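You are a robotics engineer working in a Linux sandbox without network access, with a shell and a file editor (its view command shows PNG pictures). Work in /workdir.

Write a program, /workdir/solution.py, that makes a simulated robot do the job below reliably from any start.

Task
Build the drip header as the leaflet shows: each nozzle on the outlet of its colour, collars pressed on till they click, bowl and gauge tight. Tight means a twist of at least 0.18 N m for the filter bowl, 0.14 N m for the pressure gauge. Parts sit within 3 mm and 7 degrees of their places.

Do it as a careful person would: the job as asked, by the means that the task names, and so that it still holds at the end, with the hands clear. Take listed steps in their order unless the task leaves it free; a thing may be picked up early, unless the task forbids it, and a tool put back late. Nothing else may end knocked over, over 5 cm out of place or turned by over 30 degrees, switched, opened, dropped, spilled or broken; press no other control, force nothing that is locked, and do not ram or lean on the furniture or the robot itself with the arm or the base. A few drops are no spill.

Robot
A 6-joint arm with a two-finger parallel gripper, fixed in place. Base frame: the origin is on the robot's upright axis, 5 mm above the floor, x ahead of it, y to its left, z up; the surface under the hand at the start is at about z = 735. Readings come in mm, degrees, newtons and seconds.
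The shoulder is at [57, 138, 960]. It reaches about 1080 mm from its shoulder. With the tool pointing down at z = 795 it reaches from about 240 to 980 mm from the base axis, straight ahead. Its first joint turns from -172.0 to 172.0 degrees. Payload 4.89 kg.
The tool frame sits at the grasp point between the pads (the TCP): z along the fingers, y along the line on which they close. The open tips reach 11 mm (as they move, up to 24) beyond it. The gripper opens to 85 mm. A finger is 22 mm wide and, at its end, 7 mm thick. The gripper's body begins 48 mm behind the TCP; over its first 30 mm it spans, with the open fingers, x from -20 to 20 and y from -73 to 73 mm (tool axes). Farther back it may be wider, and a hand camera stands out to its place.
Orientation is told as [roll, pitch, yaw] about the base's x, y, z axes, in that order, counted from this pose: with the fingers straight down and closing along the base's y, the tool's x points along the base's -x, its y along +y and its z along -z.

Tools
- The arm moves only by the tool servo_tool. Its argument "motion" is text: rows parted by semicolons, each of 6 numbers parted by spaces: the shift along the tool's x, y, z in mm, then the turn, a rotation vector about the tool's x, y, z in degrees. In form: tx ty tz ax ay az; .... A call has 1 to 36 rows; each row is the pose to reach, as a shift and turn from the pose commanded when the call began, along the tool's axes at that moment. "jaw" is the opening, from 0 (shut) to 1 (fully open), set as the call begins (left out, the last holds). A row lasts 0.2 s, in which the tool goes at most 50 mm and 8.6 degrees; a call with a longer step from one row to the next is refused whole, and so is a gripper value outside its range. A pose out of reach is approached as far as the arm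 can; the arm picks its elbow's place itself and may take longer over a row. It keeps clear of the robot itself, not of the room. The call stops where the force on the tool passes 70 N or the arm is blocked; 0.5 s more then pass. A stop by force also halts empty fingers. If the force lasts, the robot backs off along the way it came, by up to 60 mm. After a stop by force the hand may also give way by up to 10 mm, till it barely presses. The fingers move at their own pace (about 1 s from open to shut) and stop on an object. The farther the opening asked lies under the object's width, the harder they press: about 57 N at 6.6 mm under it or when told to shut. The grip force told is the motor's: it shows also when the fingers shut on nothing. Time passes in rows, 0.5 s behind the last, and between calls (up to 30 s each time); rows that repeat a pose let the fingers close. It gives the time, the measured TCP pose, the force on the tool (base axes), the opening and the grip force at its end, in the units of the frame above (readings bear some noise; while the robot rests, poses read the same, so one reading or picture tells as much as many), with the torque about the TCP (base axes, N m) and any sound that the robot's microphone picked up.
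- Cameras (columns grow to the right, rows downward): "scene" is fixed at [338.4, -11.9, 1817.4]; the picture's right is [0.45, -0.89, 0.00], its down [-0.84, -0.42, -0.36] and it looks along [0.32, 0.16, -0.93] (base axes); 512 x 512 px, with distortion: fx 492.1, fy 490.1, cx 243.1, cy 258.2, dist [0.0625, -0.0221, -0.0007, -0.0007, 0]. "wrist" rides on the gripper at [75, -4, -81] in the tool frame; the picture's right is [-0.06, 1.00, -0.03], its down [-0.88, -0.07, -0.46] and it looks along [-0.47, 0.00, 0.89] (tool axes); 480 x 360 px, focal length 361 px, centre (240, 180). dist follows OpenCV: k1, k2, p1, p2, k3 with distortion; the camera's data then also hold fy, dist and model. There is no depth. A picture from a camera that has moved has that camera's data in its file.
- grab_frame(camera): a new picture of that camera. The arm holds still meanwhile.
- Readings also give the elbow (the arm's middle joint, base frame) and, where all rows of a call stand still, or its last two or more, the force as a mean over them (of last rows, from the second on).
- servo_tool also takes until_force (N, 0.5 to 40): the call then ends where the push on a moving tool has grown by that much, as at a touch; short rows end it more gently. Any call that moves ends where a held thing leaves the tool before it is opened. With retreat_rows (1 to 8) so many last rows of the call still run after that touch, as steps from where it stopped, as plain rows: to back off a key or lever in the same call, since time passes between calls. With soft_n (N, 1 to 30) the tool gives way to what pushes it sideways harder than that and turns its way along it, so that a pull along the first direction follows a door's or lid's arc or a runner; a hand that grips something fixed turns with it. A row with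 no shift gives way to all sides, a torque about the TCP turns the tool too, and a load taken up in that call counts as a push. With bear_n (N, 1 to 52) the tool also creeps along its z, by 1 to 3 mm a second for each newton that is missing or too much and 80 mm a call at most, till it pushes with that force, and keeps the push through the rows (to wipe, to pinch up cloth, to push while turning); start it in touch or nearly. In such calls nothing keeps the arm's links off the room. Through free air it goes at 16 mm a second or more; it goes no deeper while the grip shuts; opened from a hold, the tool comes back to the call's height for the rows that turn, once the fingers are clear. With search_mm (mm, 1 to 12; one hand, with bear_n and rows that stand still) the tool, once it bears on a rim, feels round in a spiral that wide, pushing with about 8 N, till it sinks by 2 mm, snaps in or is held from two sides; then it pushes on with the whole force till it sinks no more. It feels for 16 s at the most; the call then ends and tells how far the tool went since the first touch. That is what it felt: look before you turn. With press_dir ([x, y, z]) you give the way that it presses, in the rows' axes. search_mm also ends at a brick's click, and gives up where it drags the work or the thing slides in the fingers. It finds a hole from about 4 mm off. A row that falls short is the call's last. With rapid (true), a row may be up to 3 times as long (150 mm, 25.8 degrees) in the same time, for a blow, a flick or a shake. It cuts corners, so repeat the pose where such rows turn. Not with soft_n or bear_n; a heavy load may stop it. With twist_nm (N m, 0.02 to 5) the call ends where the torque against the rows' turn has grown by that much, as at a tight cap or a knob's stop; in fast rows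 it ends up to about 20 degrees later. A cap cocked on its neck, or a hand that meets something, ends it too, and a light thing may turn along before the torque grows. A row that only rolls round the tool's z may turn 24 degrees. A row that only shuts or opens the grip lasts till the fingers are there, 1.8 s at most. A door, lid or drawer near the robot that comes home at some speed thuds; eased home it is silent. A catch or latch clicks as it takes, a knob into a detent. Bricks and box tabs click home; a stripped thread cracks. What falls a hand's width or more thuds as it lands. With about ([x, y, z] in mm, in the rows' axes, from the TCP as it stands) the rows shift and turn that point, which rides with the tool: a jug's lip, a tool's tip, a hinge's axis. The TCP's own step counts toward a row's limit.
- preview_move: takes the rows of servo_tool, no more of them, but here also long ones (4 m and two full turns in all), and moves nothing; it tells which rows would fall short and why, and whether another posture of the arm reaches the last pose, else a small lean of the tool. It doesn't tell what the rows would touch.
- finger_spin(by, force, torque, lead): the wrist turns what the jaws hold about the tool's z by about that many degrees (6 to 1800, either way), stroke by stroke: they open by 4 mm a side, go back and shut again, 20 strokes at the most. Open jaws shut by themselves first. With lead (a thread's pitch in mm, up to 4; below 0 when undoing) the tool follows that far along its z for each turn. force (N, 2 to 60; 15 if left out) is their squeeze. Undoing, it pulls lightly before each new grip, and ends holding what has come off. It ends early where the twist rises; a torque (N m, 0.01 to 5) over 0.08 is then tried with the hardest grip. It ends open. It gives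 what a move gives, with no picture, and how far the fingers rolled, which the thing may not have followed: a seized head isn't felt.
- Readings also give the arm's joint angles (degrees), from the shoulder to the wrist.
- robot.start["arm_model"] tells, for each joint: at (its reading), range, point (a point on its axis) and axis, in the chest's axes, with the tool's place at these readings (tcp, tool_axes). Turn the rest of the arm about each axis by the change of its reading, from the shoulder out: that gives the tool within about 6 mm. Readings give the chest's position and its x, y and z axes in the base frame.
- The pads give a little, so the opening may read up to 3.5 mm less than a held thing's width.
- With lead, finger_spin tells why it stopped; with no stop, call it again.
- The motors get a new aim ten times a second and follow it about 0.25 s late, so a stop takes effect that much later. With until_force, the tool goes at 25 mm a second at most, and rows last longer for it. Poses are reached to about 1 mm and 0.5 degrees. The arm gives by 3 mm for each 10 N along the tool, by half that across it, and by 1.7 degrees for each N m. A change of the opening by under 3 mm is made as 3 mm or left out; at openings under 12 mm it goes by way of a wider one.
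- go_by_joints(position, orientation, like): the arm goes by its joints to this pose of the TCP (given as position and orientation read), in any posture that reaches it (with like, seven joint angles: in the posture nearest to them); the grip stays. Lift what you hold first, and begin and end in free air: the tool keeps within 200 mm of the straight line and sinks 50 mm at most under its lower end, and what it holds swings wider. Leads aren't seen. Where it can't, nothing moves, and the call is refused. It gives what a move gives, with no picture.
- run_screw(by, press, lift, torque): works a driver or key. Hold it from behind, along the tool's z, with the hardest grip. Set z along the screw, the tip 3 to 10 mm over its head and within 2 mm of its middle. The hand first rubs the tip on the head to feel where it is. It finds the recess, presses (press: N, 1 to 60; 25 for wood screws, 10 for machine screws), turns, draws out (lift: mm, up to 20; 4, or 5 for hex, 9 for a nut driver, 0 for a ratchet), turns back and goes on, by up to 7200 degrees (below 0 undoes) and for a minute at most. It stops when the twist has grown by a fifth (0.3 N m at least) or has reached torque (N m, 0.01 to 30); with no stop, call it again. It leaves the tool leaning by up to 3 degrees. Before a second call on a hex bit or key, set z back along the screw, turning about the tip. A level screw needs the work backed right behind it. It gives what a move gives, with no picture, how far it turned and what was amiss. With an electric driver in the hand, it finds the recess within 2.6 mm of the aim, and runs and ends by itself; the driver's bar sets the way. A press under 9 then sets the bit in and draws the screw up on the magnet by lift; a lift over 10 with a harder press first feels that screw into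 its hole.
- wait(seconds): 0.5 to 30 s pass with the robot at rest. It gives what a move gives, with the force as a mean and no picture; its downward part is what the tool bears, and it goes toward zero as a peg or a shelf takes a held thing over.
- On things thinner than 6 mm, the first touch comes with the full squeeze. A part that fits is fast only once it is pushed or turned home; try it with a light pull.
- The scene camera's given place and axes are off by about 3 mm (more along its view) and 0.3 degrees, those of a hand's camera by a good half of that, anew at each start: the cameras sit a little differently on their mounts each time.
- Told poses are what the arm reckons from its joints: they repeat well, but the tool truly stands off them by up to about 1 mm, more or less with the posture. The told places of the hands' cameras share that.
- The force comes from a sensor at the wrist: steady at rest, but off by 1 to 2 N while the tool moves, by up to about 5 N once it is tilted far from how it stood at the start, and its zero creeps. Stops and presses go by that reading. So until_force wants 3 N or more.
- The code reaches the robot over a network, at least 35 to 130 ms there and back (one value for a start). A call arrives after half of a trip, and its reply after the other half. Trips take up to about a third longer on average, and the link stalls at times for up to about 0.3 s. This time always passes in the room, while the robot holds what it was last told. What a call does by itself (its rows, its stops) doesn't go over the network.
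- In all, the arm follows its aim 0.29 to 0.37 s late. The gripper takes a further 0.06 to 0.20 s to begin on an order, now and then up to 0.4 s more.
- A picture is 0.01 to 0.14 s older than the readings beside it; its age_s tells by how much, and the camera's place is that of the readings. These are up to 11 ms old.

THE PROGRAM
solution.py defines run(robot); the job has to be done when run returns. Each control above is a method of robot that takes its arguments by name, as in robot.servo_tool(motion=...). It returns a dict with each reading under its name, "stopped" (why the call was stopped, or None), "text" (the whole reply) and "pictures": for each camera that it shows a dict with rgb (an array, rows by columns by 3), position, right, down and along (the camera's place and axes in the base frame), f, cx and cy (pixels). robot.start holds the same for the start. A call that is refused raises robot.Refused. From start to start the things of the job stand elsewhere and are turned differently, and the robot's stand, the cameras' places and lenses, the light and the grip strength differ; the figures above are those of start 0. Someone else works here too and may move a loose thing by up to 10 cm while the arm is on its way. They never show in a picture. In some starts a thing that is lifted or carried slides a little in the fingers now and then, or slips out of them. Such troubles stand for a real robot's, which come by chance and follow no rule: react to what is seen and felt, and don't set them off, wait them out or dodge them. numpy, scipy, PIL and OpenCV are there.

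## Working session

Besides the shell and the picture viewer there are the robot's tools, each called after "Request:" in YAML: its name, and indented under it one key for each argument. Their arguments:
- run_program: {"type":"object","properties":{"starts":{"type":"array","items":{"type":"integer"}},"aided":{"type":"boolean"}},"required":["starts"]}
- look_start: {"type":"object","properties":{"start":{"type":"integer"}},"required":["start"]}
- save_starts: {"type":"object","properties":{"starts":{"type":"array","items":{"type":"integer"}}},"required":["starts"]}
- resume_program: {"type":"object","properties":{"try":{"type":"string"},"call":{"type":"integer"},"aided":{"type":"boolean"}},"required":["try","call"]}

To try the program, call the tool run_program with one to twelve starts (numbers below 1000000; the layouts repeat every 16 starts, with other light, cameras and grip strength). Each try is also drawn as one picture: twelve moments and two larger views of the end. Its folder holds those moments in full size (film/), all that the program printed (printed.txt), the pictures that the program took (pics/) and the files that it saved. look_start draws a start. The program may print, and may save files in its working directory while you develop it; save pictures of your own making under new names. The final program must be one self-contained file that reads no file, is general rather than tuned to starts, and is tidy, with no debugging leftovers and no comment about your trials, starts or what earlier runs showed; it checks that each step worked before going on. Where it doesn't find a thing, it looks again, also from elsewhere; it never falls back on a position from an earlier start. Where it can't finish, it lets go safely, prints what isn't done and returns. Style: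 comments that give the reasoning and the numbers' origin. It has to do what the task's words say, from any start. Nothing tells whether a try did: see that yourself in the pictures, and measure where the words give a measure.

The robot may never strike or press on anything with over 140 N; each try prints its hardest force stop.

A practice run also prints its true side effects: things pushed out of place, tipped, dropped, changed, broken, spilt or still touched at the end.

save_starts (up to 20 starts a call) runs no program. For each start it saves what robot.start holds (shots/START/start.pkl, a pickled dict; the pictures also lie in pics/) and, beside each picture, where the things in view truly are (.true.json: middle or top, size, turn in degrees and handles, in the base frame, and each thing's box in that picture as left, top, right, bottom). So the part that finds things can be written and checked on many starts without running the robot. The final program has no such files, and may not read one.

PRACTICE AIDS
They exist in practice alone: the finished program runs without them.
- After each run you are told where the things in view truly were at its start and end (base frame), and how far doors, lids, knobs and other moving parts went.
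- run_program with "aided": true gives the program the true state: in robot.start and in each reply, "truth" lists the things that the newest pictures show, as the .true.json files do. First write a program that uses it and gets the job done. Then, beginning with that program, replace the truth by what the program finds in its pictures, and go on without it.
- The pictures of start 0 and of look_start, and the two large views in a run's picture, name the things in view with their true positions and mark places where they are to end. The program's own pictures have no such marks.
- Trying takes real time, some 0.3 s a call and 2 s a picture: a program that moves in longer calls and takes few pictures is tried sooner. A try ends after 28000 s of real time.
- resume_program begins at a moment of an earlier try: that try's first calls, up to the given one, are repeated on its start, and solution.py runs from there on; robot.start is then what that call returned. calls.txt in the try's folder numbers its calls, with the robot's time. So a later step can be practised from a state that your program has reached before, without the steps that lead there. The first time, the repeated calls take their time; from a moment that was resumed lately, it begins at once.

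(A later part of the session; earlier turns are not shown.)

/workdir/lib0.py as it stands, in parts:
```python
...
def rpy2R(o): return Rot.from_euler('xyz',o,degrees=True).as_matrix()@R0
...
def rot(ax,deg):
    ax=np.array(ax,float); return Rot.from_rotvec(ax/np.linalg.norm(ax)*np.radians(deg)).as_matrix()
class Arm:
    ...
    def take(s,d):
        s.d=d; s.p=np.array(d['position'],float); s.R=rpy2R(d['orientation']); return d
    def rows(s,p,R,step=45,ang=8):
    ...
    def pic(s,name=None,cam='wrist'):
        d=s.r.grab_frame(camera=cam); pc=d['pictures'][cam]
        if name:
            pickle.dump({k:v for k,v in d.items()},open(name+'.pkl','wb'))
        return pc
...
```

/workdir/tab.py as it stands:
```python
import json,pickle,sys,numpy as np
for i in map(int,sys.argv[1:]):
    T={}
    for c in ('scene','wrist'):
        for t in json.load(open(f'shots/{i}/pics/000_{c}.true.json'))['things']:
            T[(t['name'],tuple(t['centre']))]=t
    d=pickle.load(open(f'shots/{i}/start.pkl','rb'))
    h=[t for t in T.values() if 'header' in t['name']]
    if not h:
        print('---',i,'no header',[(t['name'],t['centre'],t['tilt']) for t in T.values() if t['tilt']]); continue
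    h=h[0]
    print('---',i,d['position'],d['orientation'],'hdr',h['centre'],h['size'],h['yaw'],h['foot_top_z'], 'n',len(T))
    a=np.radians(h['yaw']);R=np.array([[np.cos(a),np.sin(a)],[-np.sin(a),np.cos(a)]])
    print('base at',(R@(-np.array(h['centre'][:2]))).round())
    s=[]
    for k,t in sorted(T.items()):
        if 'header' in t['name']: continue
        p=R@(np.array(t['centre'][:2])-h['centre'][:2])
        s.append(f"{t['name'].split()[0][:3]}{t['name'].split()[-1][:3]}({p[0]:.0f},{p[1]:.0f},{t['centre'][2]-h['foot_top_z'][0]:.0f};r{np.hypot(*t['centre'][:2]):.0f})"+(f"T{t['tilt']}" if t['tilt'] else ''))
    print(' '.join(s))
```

View /workdir/v/a.png

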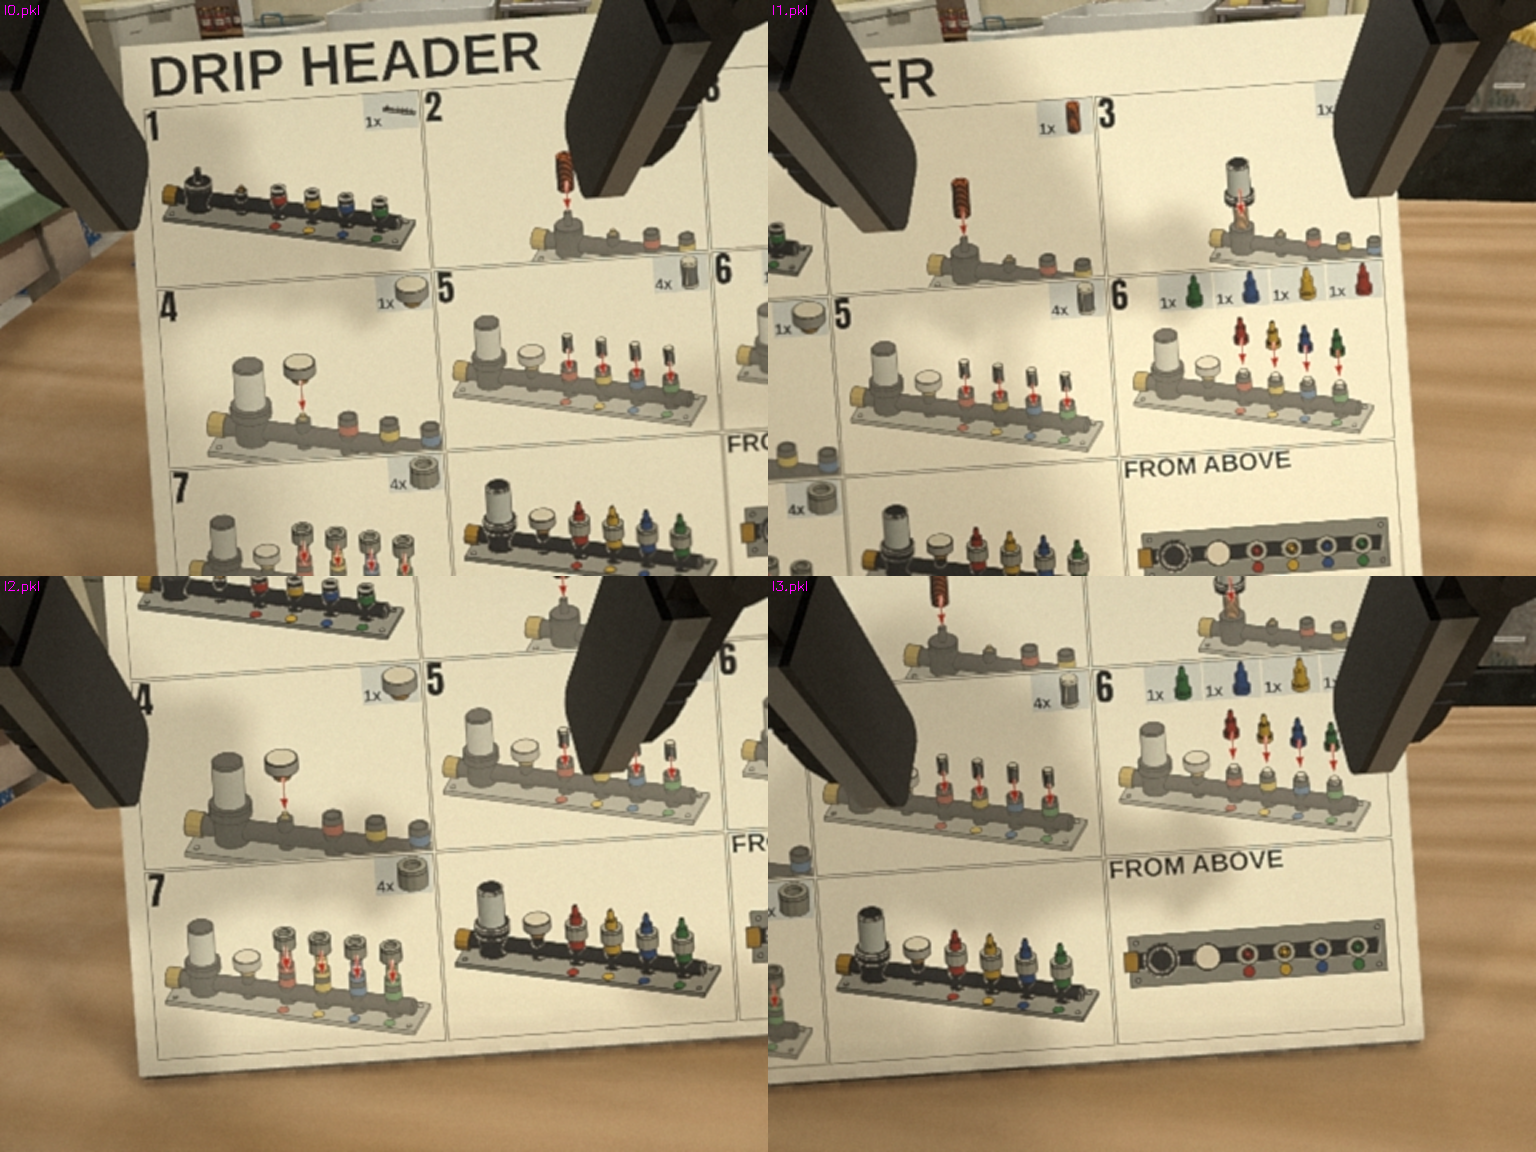

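View /workdir/v/b.png

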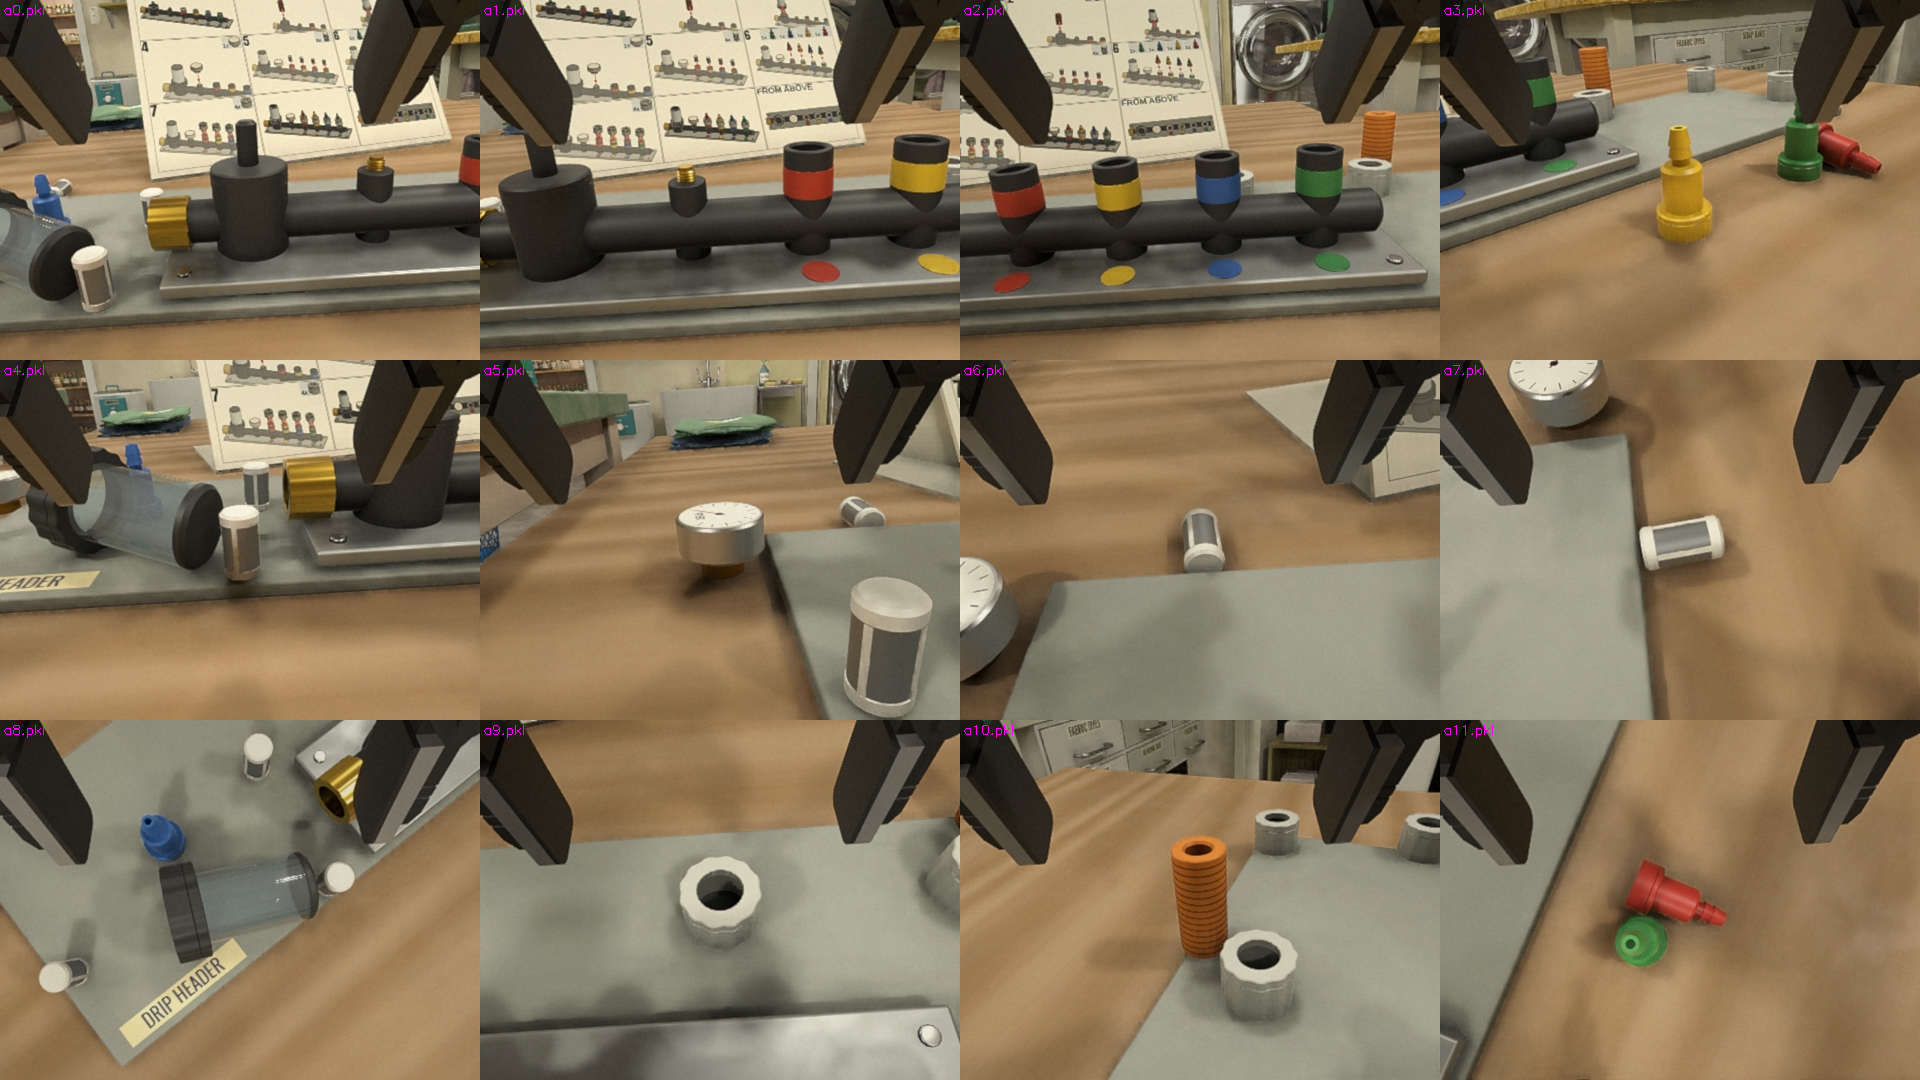

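```bash
cd /workdir; cat > dev.py <<'E'
import numpy as np,cv2,pickle
from lib0 import *
def load(f):
    d=pickle.load(open(f,'rb')); return list(d['pictures'].values())[0] if 'pictures' in d else d
def proj(pc,P):
    Q=np.asarray(P,float)-pc['position']; z=Q@np.array(pc['along'])
    return np.stack([pc['cx']+pc['f']*(Q@np.array(pc['right']))/z,pc['cy']+pc['f']*(Q@np.array(pc['down']))/z],-1)
def rect(pc,o,ex,ez,xr,zr,k=8,grid=5,off=-0.5):
    xs=np.arange(xr[0],xr[1],1/k); zs=np.arange(zr[1],zr[0],-1/k)
    P=o+xs[None,:,None]*ex+zs[:,None,None]*ez
    uv=(proj(pc,P)+off).astype(np.float32)
    im=cv2.remap(pc['rgb'][:,:,::-1].copy(),uv[...,0],uv[...,1],cv2.INTER_CUBIC)
    im=(255*(im/255.)**0.7).astype(np.uint8)
    for x in range(int(np.ceil(xr[0]/grid))*grid,int(xr[1]),grid):
        for z in range(int(np.ceil(zr[0]/grid))*grid,int(zr[1]),grid):
            cv2.circle(im,(int((x-xr[0])*k),int((zr[1]-z)*k)),1,(255,255,0) if (x%10 or z%10) else (255,0,255),-1)
        if x%10==0: cv2.putText(im,str(x),(int((x-xr[0])*k)-10,im.shape[0]-3),0,0.35,(255,255,255),1)
    for z in range(int(np.ceil(zr[0]/10))*10,int(zr[1]),10): cv2.putText(im,str(z),(0,int((zr[1]-z)*k)+4),0,0.35,(255,255,255),1)
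    return im
def hcat(ims):
    h=max(i.shape[0] for i in ims); return np.hstack([np.pad(i,((h-i.shape[0],0),(0,2),(0,0))) for i in ims])
def vcat(ims):
    w=max(i.shape[1] for i in ims); return np.vstack([np.pad(i,((0,2),(0,w-i.shape[1]),(0,0))) for i in ims])
E
python3 - <<'E'
from dev import *
s=435/410
H=np.array([674,135,743.]);Rh=rot([0,0,1],-55); Z=np.array([0,0,1.])
r='runs/004_start0/'
A=rect(load(r+'a0.pkl'),H,Rh[:,0]*s,Z*s,(-215,-95),(-5,95),6)
B=rect(load(r+'a1.pkl'),H,Rh[:,0]*s,Z*s,(-95,25),(-5,95),6)
C=rect(load(r+'a2.pkl'),H,Rh[:,0]*s,Z*s,(-20,215),(-5,95),6)
cv2.imwrite('v/a.png',vcat([hcat([A,B]),C]))
def part(f,c,xr,zr,ax=Z,k=8):
    pc=load(r+f+'.pkl'); v=np.array(c)-pc['position']; e=np.cross(v,ax); e/=np.linalg.norm(e)
    return rect(pc,np.array(c,float),e*s,ax*s,xr,zr,k)
cv2.imwrite('v/b.png',vcat([hcat([part('a3',[699,-94,735],(-20,20),(-10,55)),part('a4',[505,314,743],(-20,20),(-10,55)),part('a5',[515,575,735],(-28,28),(-10,55)),part('a10',[945,-11,743],(-20,20),(-10,70))]),
 hcat([part('a10',[899,-13,743],(-22,22),(-15,45)),part('a7',[605,527,743],(-15,15),(-25,25),ax=rot([0,0,1],37)[:,0]),part('a11',[760,-196,745],(-20,20),(-30,30),ax=rot([0,0,1],-116)[:,0]*0.985-Z*0.174),
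 part('a8',[495,374,769],(-35,35),(-48,48),ax=rot([0,0,1],-85)[:,0]*0.993-Z*0.12,k=6)])]))
E
```

```text
(no output)
```

View /workdir/v/a.png

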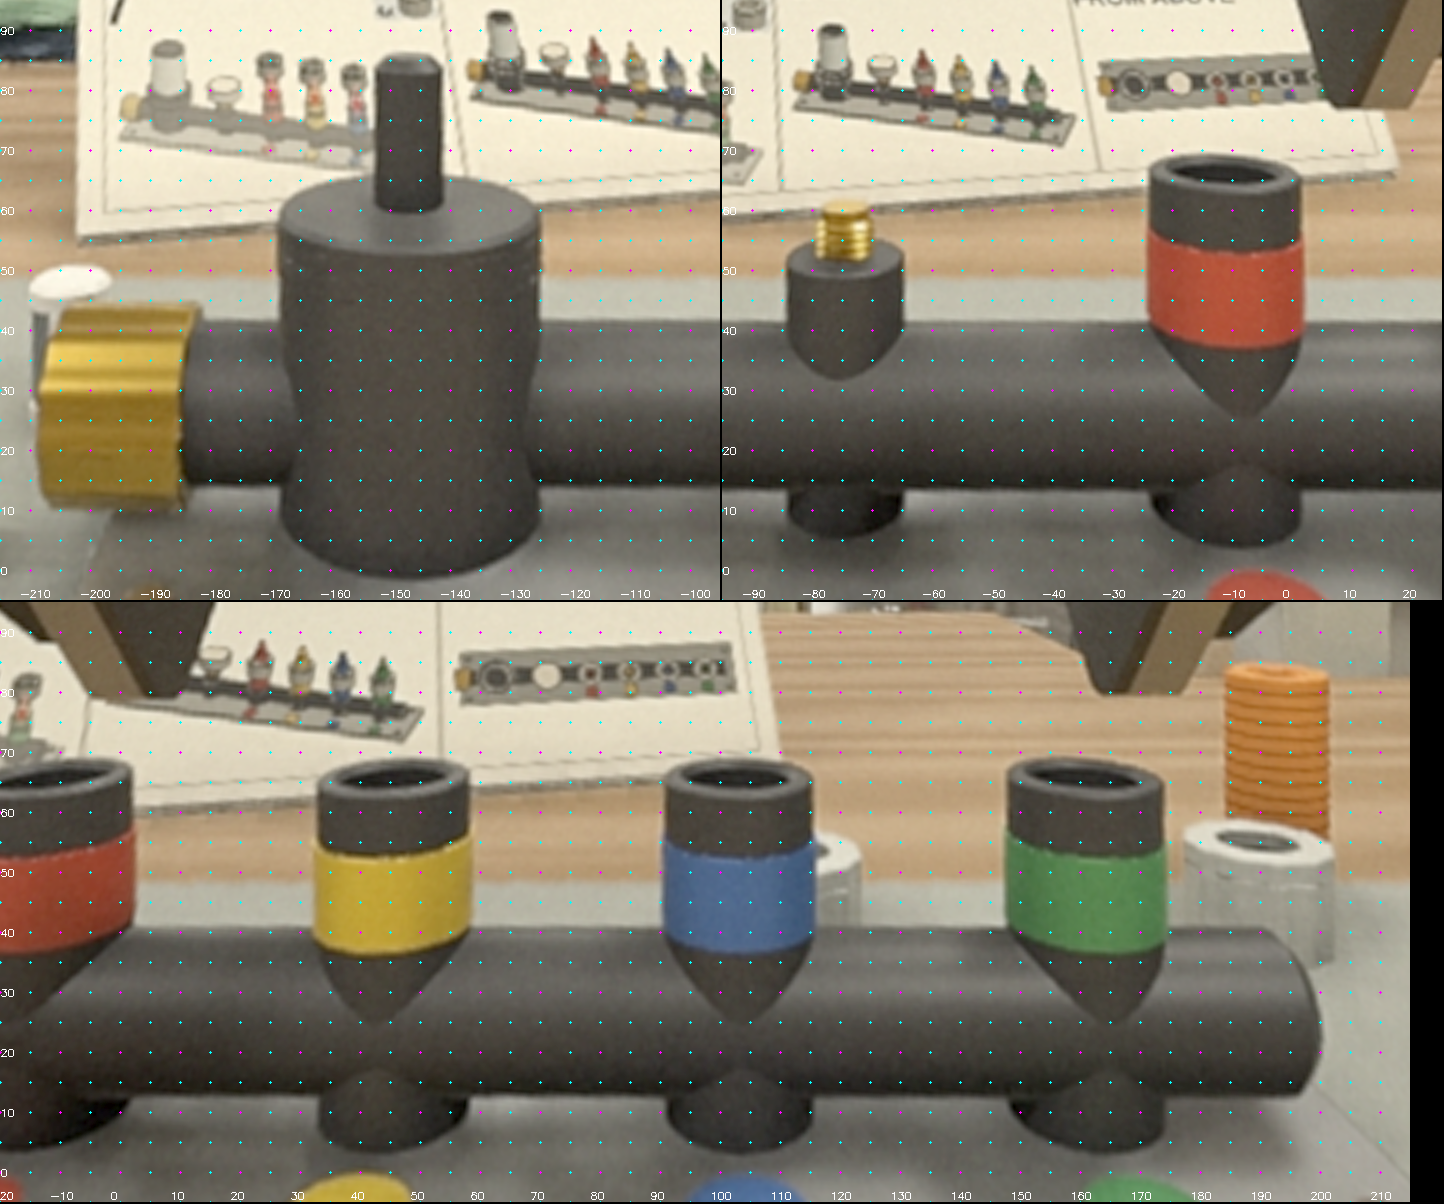

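View /workdir/v/b.png

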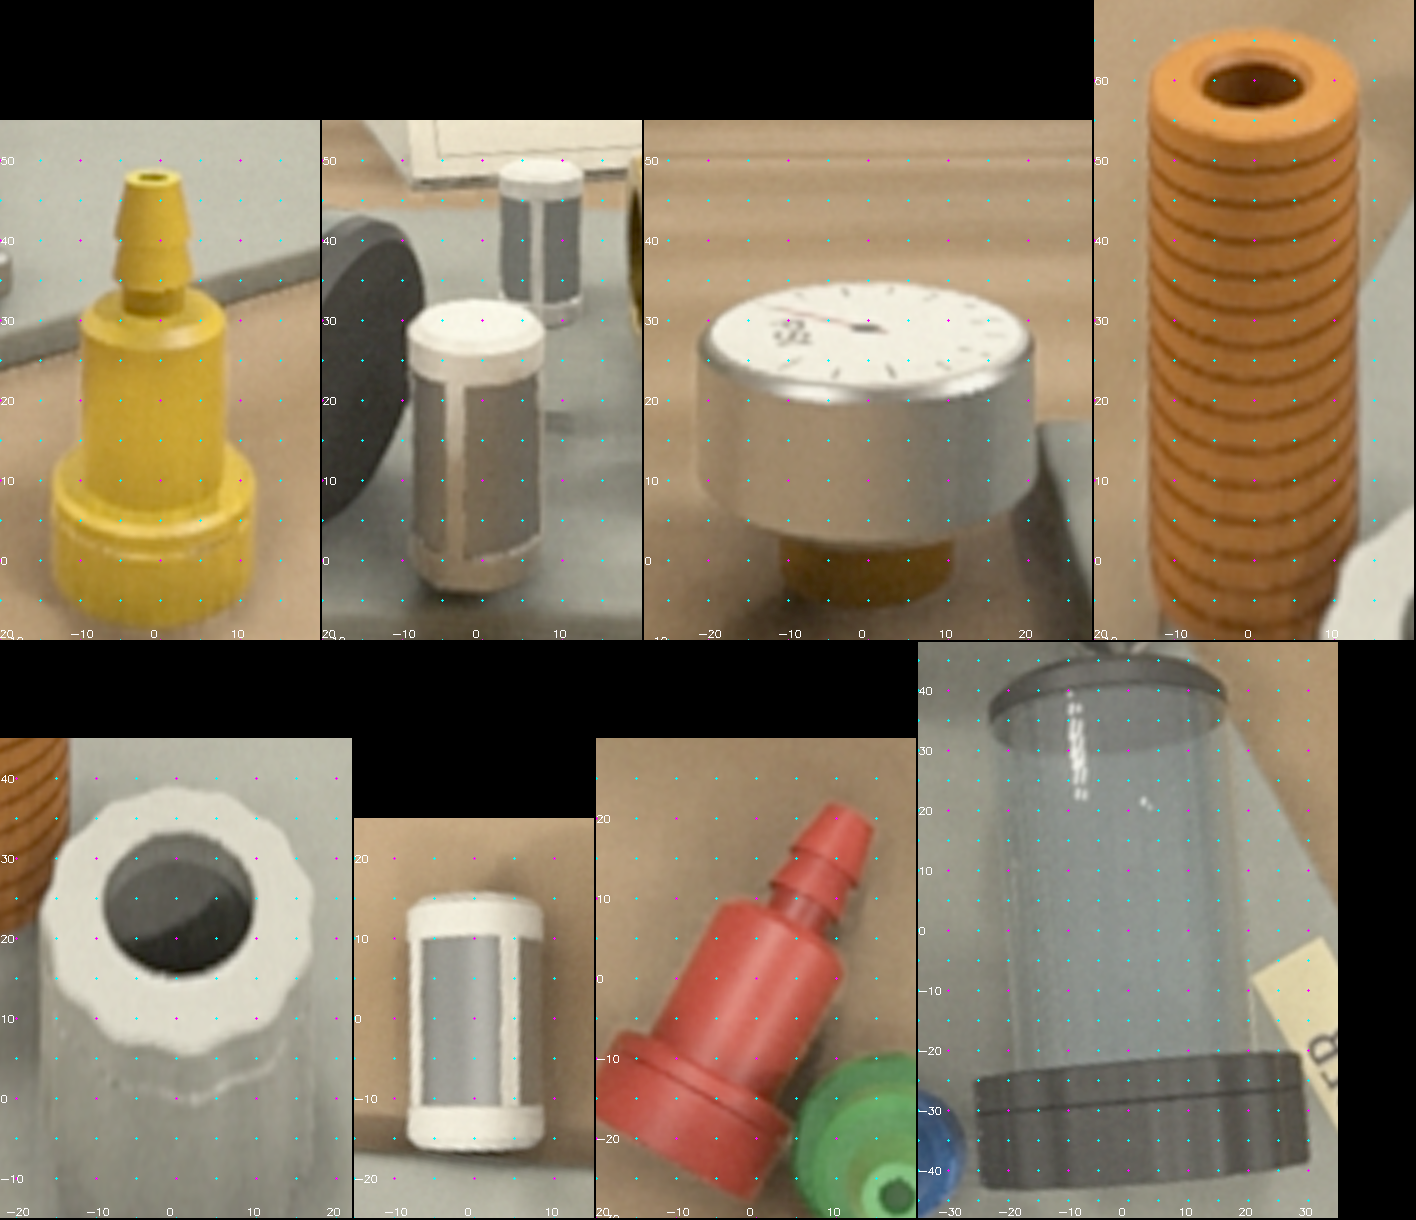

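```bash
cd /workdir; python3 - <<'E'
import pickle,numpy as np
from lib0 import *
np.set_printoptions(precision=2,suppress=True,linewidth=150)
for i in (0,1,6,13):
    d=pickle.load(open(f'shots/{i}/start.pkl','rb')); m=d['arm_model']
    P=np.array(m['point']);A=np.array(m['axis']);t=np.array(m['tcp']);R=np.array(m['tool_axes']).T
    for j in range(6,-1,-1):
        if j==2: continue
        Q=rot(A[j],-m['at'][j])
        P[j+1:]=(P[j+1:]-P[j])@Q.T+P[j];A[j+1:]=A[j+1:]@Q.T;t=Q@(t-P[j])+P[j];R=Q@R
    print(i,d['chest position'],m['range'] if i==0 else '');print(np.hstack([P,A]),t,R.ravel())
for i in range(16):
    d=pickle.load(open(f'shots/{i}/start.pkl','rb')); pc=d['pictures']['wrist']; R=rpy2R(d['orientation'])
    print(i,d['chest position'],R.T@(np.array(pc['position'])-d['position']),R.T@pc['along'],pc['f'],pc['cx'],pc['cy'],pc.get('dist'),pc['rgb'].shape,d['pictures']['scene']['rgb'].shape)
E
ls runs/004_start0/film; python3 - <<'E'
import cv2,numpy as np
a=cv2.imread('/workdir/shots/13/pics/000_scene.png')[60:260,200:400];b=cv2.imread('/workdir/shots/11/pics/000_scene.png')[120:320,0:200];c=cv2.imread('/workdir/shots/12/pics/000_scene.png')[0:200,250:450]
cv2.imwrite('/workdir/v/a.png',cv2.resize(((np.hstack([a,b,c])/255)**0.6*255).astype(np.uint8),None,fx=2.5,fy=2.5,interpolation=cv2.INTER_CUBIC))
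E
```

```text
0 [-0.0, -0.0, 959.9] [[-170.0, 170.0], [-95.0, 112.0], [0.0, 0.0], [2.0, 164.0], [-66.0, 273.0], [-170.0, 170.0], [-175.0, 175.0]]
[[ 60.     0.     0.     0.     0.     1.  ]
 [ 59.99 138.03   0.    -0.     1.     0.  ]
 [ 59.99 138.03   0.     0.     0.     0.  ]
 [ 59.98   7.01 425.    -0.     1.    -0.  ]
 [ 59.96   6.96 816.99   0.    -1.    -0.  ]
 [ 59.91 133.99 816.99  -1.    -0.    -0.  ]
 [159.95 233.97 817.05  -0.     1.     0.  ]] [159.93 376.07 816.98] [-1. -0. -0. -0. -0.  1. -0.  1.  0.]
1 [-0.1, -0.0, 960.0] 
[[ 60.     0.     0.     0.     0.     1.  ]
 [ 60.06 137.97   0.     0.     1.     0.  ]
 [ 60.06 137.97   0.     0.     0.     0.  ]
 [ 60.04   7.   424.97   0.     1.    -0.  ]
 [ 59.99   6.95 816.93  -0.    -1.    -0.  ]
 [ 60.01 133.96 816.93  -1.     0.     0.  ]
 [160.01 234.01 816.9    0.     1.     0.  ]] [159.95 376.01 816.88] [-1.  0.  0.  0. -0.  1.  0.  1.  0.]
6 [-0.1, 0.1, 959.9] 
[[ 60.     0.     0.     0.     0.     1.  ]
 [ 59.98 138.05   0.    -0.     1.     0.  ]
 [ 59.98 138.05   0.     0.     0.     0.  ]
 [ 60.01   7.04 425.02  -0.     1.    -0.  ]
 [ 59.98   7.05 817.03   0.    -1.    -0.  ]
 [ 59.98 134.01 817.03  -1.    -0.    -0.  ]
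 [159.94 234.08 817.06  -0.     1.     0.  ]] [159.95 376.08 817.03] [-1.  0. -0. -0. -0.  1.  0.  1.  0.]
13 [-0.1, 0.1, 960.0] 
[[ 60.     0.     0.     0.     0.     1.  ]
 [ 60.01 137.97   0.    -0.     1.     0.  ]
 [ 60.01 137.97   0.     0.     0.     0.  ]
 [ 60.08   7.   424.98  -0.     1.    -0.  ]
 [ 60.12   6.98 816.99   0.    -1.     0.  ]
 [ 60.11 134.01 816.99  -1.    -0.     0.  ]
 [160.04 233.96 816.98   0.     1.    -0.  ]] [160.03 376.06 816.96] [-1.  0.  0.  0.  0.  1.  0.  1. -0.]
0 [-0.0, -0.0, 959.9] [ 73.03  -3.33 -80.37] [-0.47  0.    0.88] 360.6 240.0 180.0 None (360, 480, 3) (512, 512, 3)
1 [-0.1, -0.0, 960.0] [ 75.8    1.97 -79.9 ] [-0.47  0.03  0.88] 339.4 240.0 180.0 None (360, 480, 3) (512, 512, 3)
2 [0.1, -0.0, 960.0] [ 74.4    1.96 -82.2 ] [-0.47 -0.01  0.88] 346.8 240.0 180.0 None (360, 480, 3) (512, 512, 3)
3 [-0.0, 0.0, 959.9] [ 80.3   0.3 -81.9] [-0.41  0.05  0.91] 305.3 240.0 180.0 None (360, 480, 3) (512, 512, 3)
4 [-0.1, -0.1, 960.0] [ 73.7   -3.35 -86.01] [-0.47  0.03  0.88] 346.3 240.0 180.0 None (360, 480, 3) (512, 512, 3)
5 [0.0, -0.1, 959.8] [ 78.4   5.1 -85.2] [-0.5   0.06  0.86] 379.7 240.0 180.0 None (360, 480, 3) (512, 512, 3)
6 [-0.1, 0.1, 959.9] [ 75.91  -4.07 -82.4 ] [-0.5  -0.06  0.86] 303.8 240.0 180.0 None (360, 480, 3) (512, 512, 3)
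7 [0.0, 0.1, 960.0] [ 74.85  -5.2  -85.73] [-0.49 -0.07  0.87] 315.3 240.0 180.0 None (360, 480, 3) (512, 512, 3)
8 [0.0, -0.1, 959.9] [ 76.8  -2.  -85.8] [-0.4  -0.01  0.92] 321.2 240.0 180.0 None (360, 480, 3) (512, 512, 3)
9 [-0.1, -0.1, 960.0] [ 81.1   0.5 -81.8] [-0.46  0.01  0.89] 321.1 240.0 180.0 None (360, 480, 3) (512, 512, 3)
10 [0.1, -0.1, 960.0] [ 79.95   0.3  -83.64] [-0.42  0.06  0.91] 336.4 240.0 180.0 None (360, 480, 3) (512, 512, 3)
11 [0.1, 0.0, 960.2] [ 77.5  -0.4 -85.2] [-0.47  0.    0.88] 330.6 240.0 180.0 None (360, 480, 3) (512, 512, 3)
12 [0.1, 0.1, 959.8] [ 78.    -1.44 -82.3 ] [-0.5  -0.    0.87] 304.8 240.0 180.0 None (360, 480, 3) (512, 512, 3)
13 [-0.1, 0.1, 960.0] [ 73.9   3.9 -80.9] [-0.43 -0.07  0.9 ] 337.9 240.0 180.0 None (360, 480, 3) (512, 512, 3)
14 [-0.1, -0.1, 960.1] [ 80.62  -4.37 -85.59] [-0.42 -0.07  0.9 ] 358.5 240.0 180.0 None (360, 480, 3) (512, 512, 3)
15 [-0.0, 0.1, 959.9] [ 72.3   3.4 -84.2] [-0.43  0.07  0.9 ] 339.1 240.0 180.0 None (360, 480, 3) (512, 512, 3)
00_0s.png
01_5s.png
02_16s.png
03_22s.png
04_27s.png
05_39s.png
06_44s.png
07_60s.png
08_67s.png
09_74s.png
10_86s.png
11_88s.png
```

View /workdir/v/a.png

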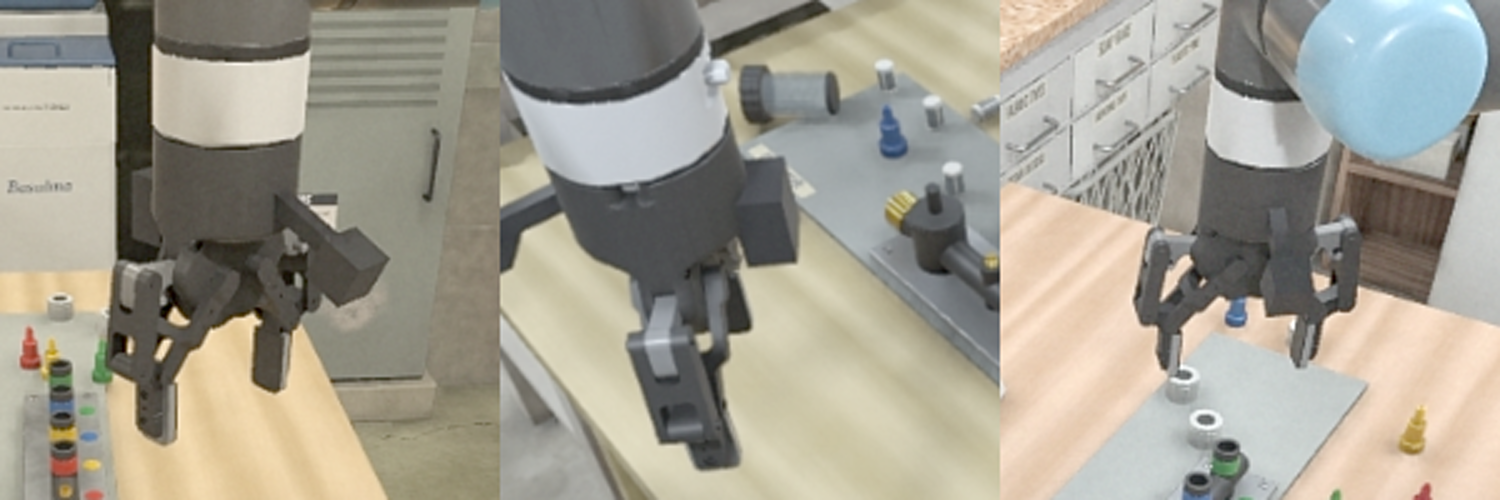

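Request:
save_starts:
  starts: [16,32,19,21,24,27,28,31]

```text
start 16: the simulator could not run this start; take another
start 32: the simulator could not run this start; take another
shots/19: start.pkl, pics/000_scene.true.json, pics/000_wrist.true.json
shots/21: start.pkl, pics/000_scene.true.json, pics/000_wrist.true.json
shots/24: start.pkl, pics/000_scene.true.json, pics/000_wrist.true.json
shots/27: start.pkl, pics/000_scene.true.json, pics/000_wrist.true.json
shots/28: start.pkl, pics/000_scene.true.json, pics/000_wrist.true.json
shots/31: start.pkl, pics/000_scene.true.json, pics/000_wrist.true.json
```

```bash
cd /workdir; python3 tab.py 0 16 32 3 19 21 24; python3 - <<'E'
import json,glob
S={}
for f in glob.glob('/workdir/shots/*/pics/*.true.json'):
    for t in json.load(open(f))['things']:
        S.setdefault(t['name'],[]).append((f.split('/')[3],t['centre'],t['size'],t['yaw']))
for k,v in S.items():
    if not any(w in k for w in('nozzle','collar','strainer','filter','gauge','pipe')): print(k,len(v),v[:3])
E
```

```text
--- 0 [619.4, 146.1, 1061.3] [0.0, 0.1, -0.1] hdr [674.0, 135.0, 788.0] [435.0, 85.0, 91.0] -55.0 [743.0, 834.0] n 16
base at [-276. -630.]
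blunoz(-311,54,26;r685) filbow(-298,-10,26;r620)T97 filcar(275,138,32;r945) grenoz(294,-108,17;r772) loccol(128,94,14;r828) loccol(250,99,14;r899) loccol(431,14,14;r956) loccol(410,128,14;r1022) messtr(-412,24,16;r667) messtr(-244,-36,16;r595) messtr(-230,56,16;r687) messtr(-361,168,0;r802)T90 pregau(-452,122,7;r772) rednoz(320,-119,2;r785)T100 yelnoz(202,-111,17;r705)
canning lid 4 [('13', [109.0, 903.0, 951.0], [68.0, 68.0, 8.0], 15.0), ('13', [109.0, 903.0, 951.0], [68.0, 68.0, 8.0], 15.0), ('1', [243.0, 798.0, 962.0], [68.0, 68.0, 8.0], 24.0)]
drip header board 2 [('7', [573.0, 276.0, 737.0], [887.0, 190.0, 9.0], -42.0), ('7', [573.0, 276.0, 737.0], [887.0, 190.0, 9.0], -42.0)]Traceback (most recent call last):
  File "/workdir/tab.py", line 5, in <module>
    for t in json.load(open(f'shots/{i}/pics/000_{c}.true.json'))['things']:
                       ~~~~^^^^^^^^^^^^^^^^^^^^^^^^^^^^^^^^^^^^^
FileNotFoundError: [Errno 2] No such file or directory: 'shots/16/pics/000_scene.true.json'
```

```bash
cd /workdir; python3 tab.py 3 19 5 21 8 24 11 27 12 28 15 31 2>&1 | cut -c1-620
```

```text
--- 3 [464.7, 197.2, 1060.9] [0.0, 0.0, 0.0] hdr [499.0, 431.0, 799.0] [393.0, 77.0, 82.0] -32.0 [758.0, 840.0] n 16
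base at [-195. -630.]
blunoz(431,205,1;r1043)T100 filbow(-313,41,24;r682)T97 filcar(-273,-30,29;r605) grenoz(268,-98,1;r706)T100 loccol(164,100,13;r813) loccol(272,133,13;r894) loccol(355,143,13;r949) loccol(459,37,8;r934)T18 messtr(-418,-15,15;r654) messtr(-407,23,15;r686) messtr(-287,145,15;r781) messtr(-220,41,15;r672) pregau(-247,138,14;r770) rednoz(184,-119,15;r636) yelnoz(336,-36,24;r797)
--- 19 [517.3, 284.1, 1103.0] [0.0, 0.0, 0.0] hdr [499.0, 431.0, 799.0] [393.0, 77.0, 82.0] -32.0 [758.0, 840.0] n 16
base at [-195. -630.]
blunoz(430,198,1;r1038)T100 filbow(-313,41,24;r682)T97 filcar(-273,-30,29;r605) grenoz(263,-95,1;r704)T100 loccol(164,100,13;r813) loccol(272,133,13;r894) loccol(355,143,13;r949) loccol(460,37,8;r935)T18 messtr(-418,-15,15;r654) messtr(-407,23,15;r686) messtr(-287,145,15;r781) messtr(-220,41,15;r672) pregau(-247,138,14;r770) rednoz(184,-119,15;r636) yelnoz(336,-36,24;r797)
--- 5 [560.5, 4.5, 1018.2] [0.0, 0.0, 0.0] hdr [590.0, 273.0, 788.0] [428.0, 84.0, 89.0] -43.0 [743.0, 832.0] n 16
base at [-245. -602.]
blunoz(293,19,25;r822) filbow(-331,169,22;r775)T105 filcar(-323,-37,31;r570) grenoz(416,-50,25;r861) loccol(193,89,13;r819) loccol(320,119,13;r916) loccol(417,32,13;r917) loccol(423,118,13;r983) messtr(-448,-21,7;r615) messtr(-413,6,16;r631) messtr(-250,-60,7;r542) messtr(-384,158,7;r773) pregau(-206,95,15;r698) rednoz(161,-153,16;r605) yelnoz(170,-103,16;r649)
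--- 21 [559.8, -40.8, 1041.3] [0.0, 0.0, 0.0] hdr [590.0, 273.0, 788.0] [428.0, 84.0, 89.0] -43.0 [743.0, 832.0] n 16
base at [-245. -602.]
blunoz(293,19,25;r822) filbow(-330,162,22;r768)T105 filcar(-323,-37,31;r570) grenoz(416,-50,25;r861) loccol(193,89,13;r819) loccol(320,119,13;r916) loccol(417,32,13;r917) loccol(423,118,13;r983) messtr(-448,-21,7;r615) messtr(-413,6,16;r631) messtr(-250,-60,7;r542) messtr(-384,158,7;r773) pregau(-206,95,15;r698) rednoz(161,-153,16;r605) yelnoz(170,-103,16;r649)
--- 8 [517.6, 214.6, 1024.7] [0.0, 0.0, 0.0] hdr [443.0, 362.0, 794.0] [398.0, 78.0, 83.0] -48.0 [753.0, 836.0] n 16
base at [ -27. -571.]
blunoz(500,150,1;r894)T100 filbow(-299,40,24;r669)T97 filcar(289,25,29;r675) grenoz(356,12,23;r698) loccol(152,136,12;r730) loccol(226,156,9;r770)T25 loccol(387,95,12;r785) loccol(463,29,8;r775)T20 messtr(-406,-7,14;r680) messtr(-233,-71,-1;r541)T90 messtr(-333,174,-1;r806)T90 messtr(-264,130,14;r740) pregau(-213,88,14;r685) rednoz(247,-47,23;r592) yelnoz(-90,75,23;r649)
--- 24 [371.5, 437.1, 1070.9] [0.0, 0.0, 0.1] hdr [443.0, 363.0, 794.0] [398.0, 78.0, 83.0] -48.0 [753.0, 836.0] n 16
base at [ -27. -572.]
blunoz(507,153,1;r900)T100 filbow(-298,40,24;r669)T97 filcar(289,25,29;r675) grenoz(357,11,23;r698) loccol(153,135,12;r730) loccol(225,158,8;r772)T20 loccol(388,95,12;r785) loccol(466,27,8;r776)T18 messtr(-406,-9,14;r679) messtr(-236,-66,-1;r547)T90 messtr(-328,173,-1;r804)T90 messtr(-264,129,14;r740) pregau(-212,87,14;r685) rednoz(247,-49,23;r591) yelnoz(-90,74,23;r649)
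--- 11 [468.8, -149.6, 1049.9] [0.0, 0.0, 0.0] hdr [645.0, 132.0, 789.0] [441.0, 86.0, 92.0] -57.0 [743.0, 835.0] n 16
base at [-241. -613.]
blunoz(-328,62,26;r680) filbow(-448,25,21;r670)T89 filcar(375,-45,32;r837) grenoz(210,-84,17;r695) loccol(116,98,13;r795) loccol(450,-48,10;r892)T18 loccol(301,141,13;r928) loccol(432,125,13;r998) messtr(-417,116,16;r750) messtr(-333,115,16;r734) messtr(-233,67,16;r680) messtr(-325,172,0;r789)T90 pregau(-138,83,15;r703) rednoz(309,-109,17;r746) yelnoz(333,48,26;r874)
--- 27 [494.5, -107.8, 1068.8] [-0.1, -0.2, 0.0] hdr [645.0, 132.0, 789.0] [441.0, 86.0, 92.0] -57.0 [743.0, 835.0] n 16
base at [-241. -613.]
blunoz(-328,62,26;r680) filbow(-453,13,21;r661)T90 filcar(375,-45,32;r837) grenoz(210,-84,17;r695) loccol(116,98,13;r795) loccol(450,-48,10;r892)T18 loccol(301,141,13;r928) loccol(432,125,13;r998) messtr(-417,116,16;r750) messtr(-333,115,16;r734) messtr(-233,67,16;r680) messtr(-325,174,0;r791)T90 pregau(-138,83,15;r703) rednoz(309,-109,17;r746) yelnoz(333,48,26;r874)
--- 12 [527.7, 188.7, 1023.0] [0.0, 0.0, -0.1] hdr [558.0, 237.0, 795.0] [411.0, 81.0, 86.0] -39.0 [752.0, 838.0] n 16
base at [-284. -535.]
blunoz(464,130,16;r1001) filbow(-346,-40,23;r499)T102 filcar(-454,21,22;r582) grenoz(187,-102,16;r640) loccol(1,97,13;r694) loccol(238,57,13;r790) loccol(295,111,13;r868) loccol(459,46,4;r944) messtr(-440,-58,6;r502) messtr(-449,137,6;r692) messtr(-390,74,15;r619) messtr(-221,41,15;r580) pregau(-252,151,9;r687)T52 rednoz(238,-167,16;r639) yelnoz(348,-121,16;r756)
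--- 28 [577.8, 246.6, 1072.9] [0.0, 0.0, 0.0] hdr [557.0, 237.0, 795.0] [411.0, 81.0, 86.0] -39.0 [752.0, 838.0] n 16
base at [-284. -535.]
blunoz(464,131,16;r1001) filbow(-346,-38,23;r500)T102 filcar(-454,21,22;r581) grenoz(188,-101,16;r640) loccol(2,98,13;r694) loccol(239,57,13;r790) loccol(295,112,13;r868) loccol(459,48,4;r944) messtr(-439,-57,6;r502) messtr(-449,137,6;r692) messtr(-389,75,15;r619) messtr(-220,42,15;r580) pregau(-225,163,13;r700)T90 rednoz(239,-166,16;r639) yelnoz(348,-120,16;r756)
--- 15 [542.6, -86.8, 1068.2] [0.0, 0.0, 0.0] hdr [678.0, 170.0, 803.0] [429.0, 84.0, 89.0] -59.0 [758.0, 848.0] n 16
base at [-203. -669.]
blunoz(487,-75,2;r911)T100 filbow(-270,-38,21;r634)T90 filcar(-353,125,32;r807) grenoz(217,-107,17;r702) loccol(34,116,14;r820) loccol(388,-21,14;r877) loccol(280,123,14;r928) loccol(465,133,5;r1043) messtr(-365,-57,7;r632) messtr(-433,154,7;r855) messtr(-299,132,16;r806) messtr(-247,117,16;r787) pregau(-418,71,16;r770) rednoz(248,-35,26;r778) yelnoz(328,-143,17;r747)
--- 31 no header [('blue drip nozzle', [839.0, -274.0, 760.0], 100), ('filter bowl', [506.0, 382.0, 779.0], 90)]
```

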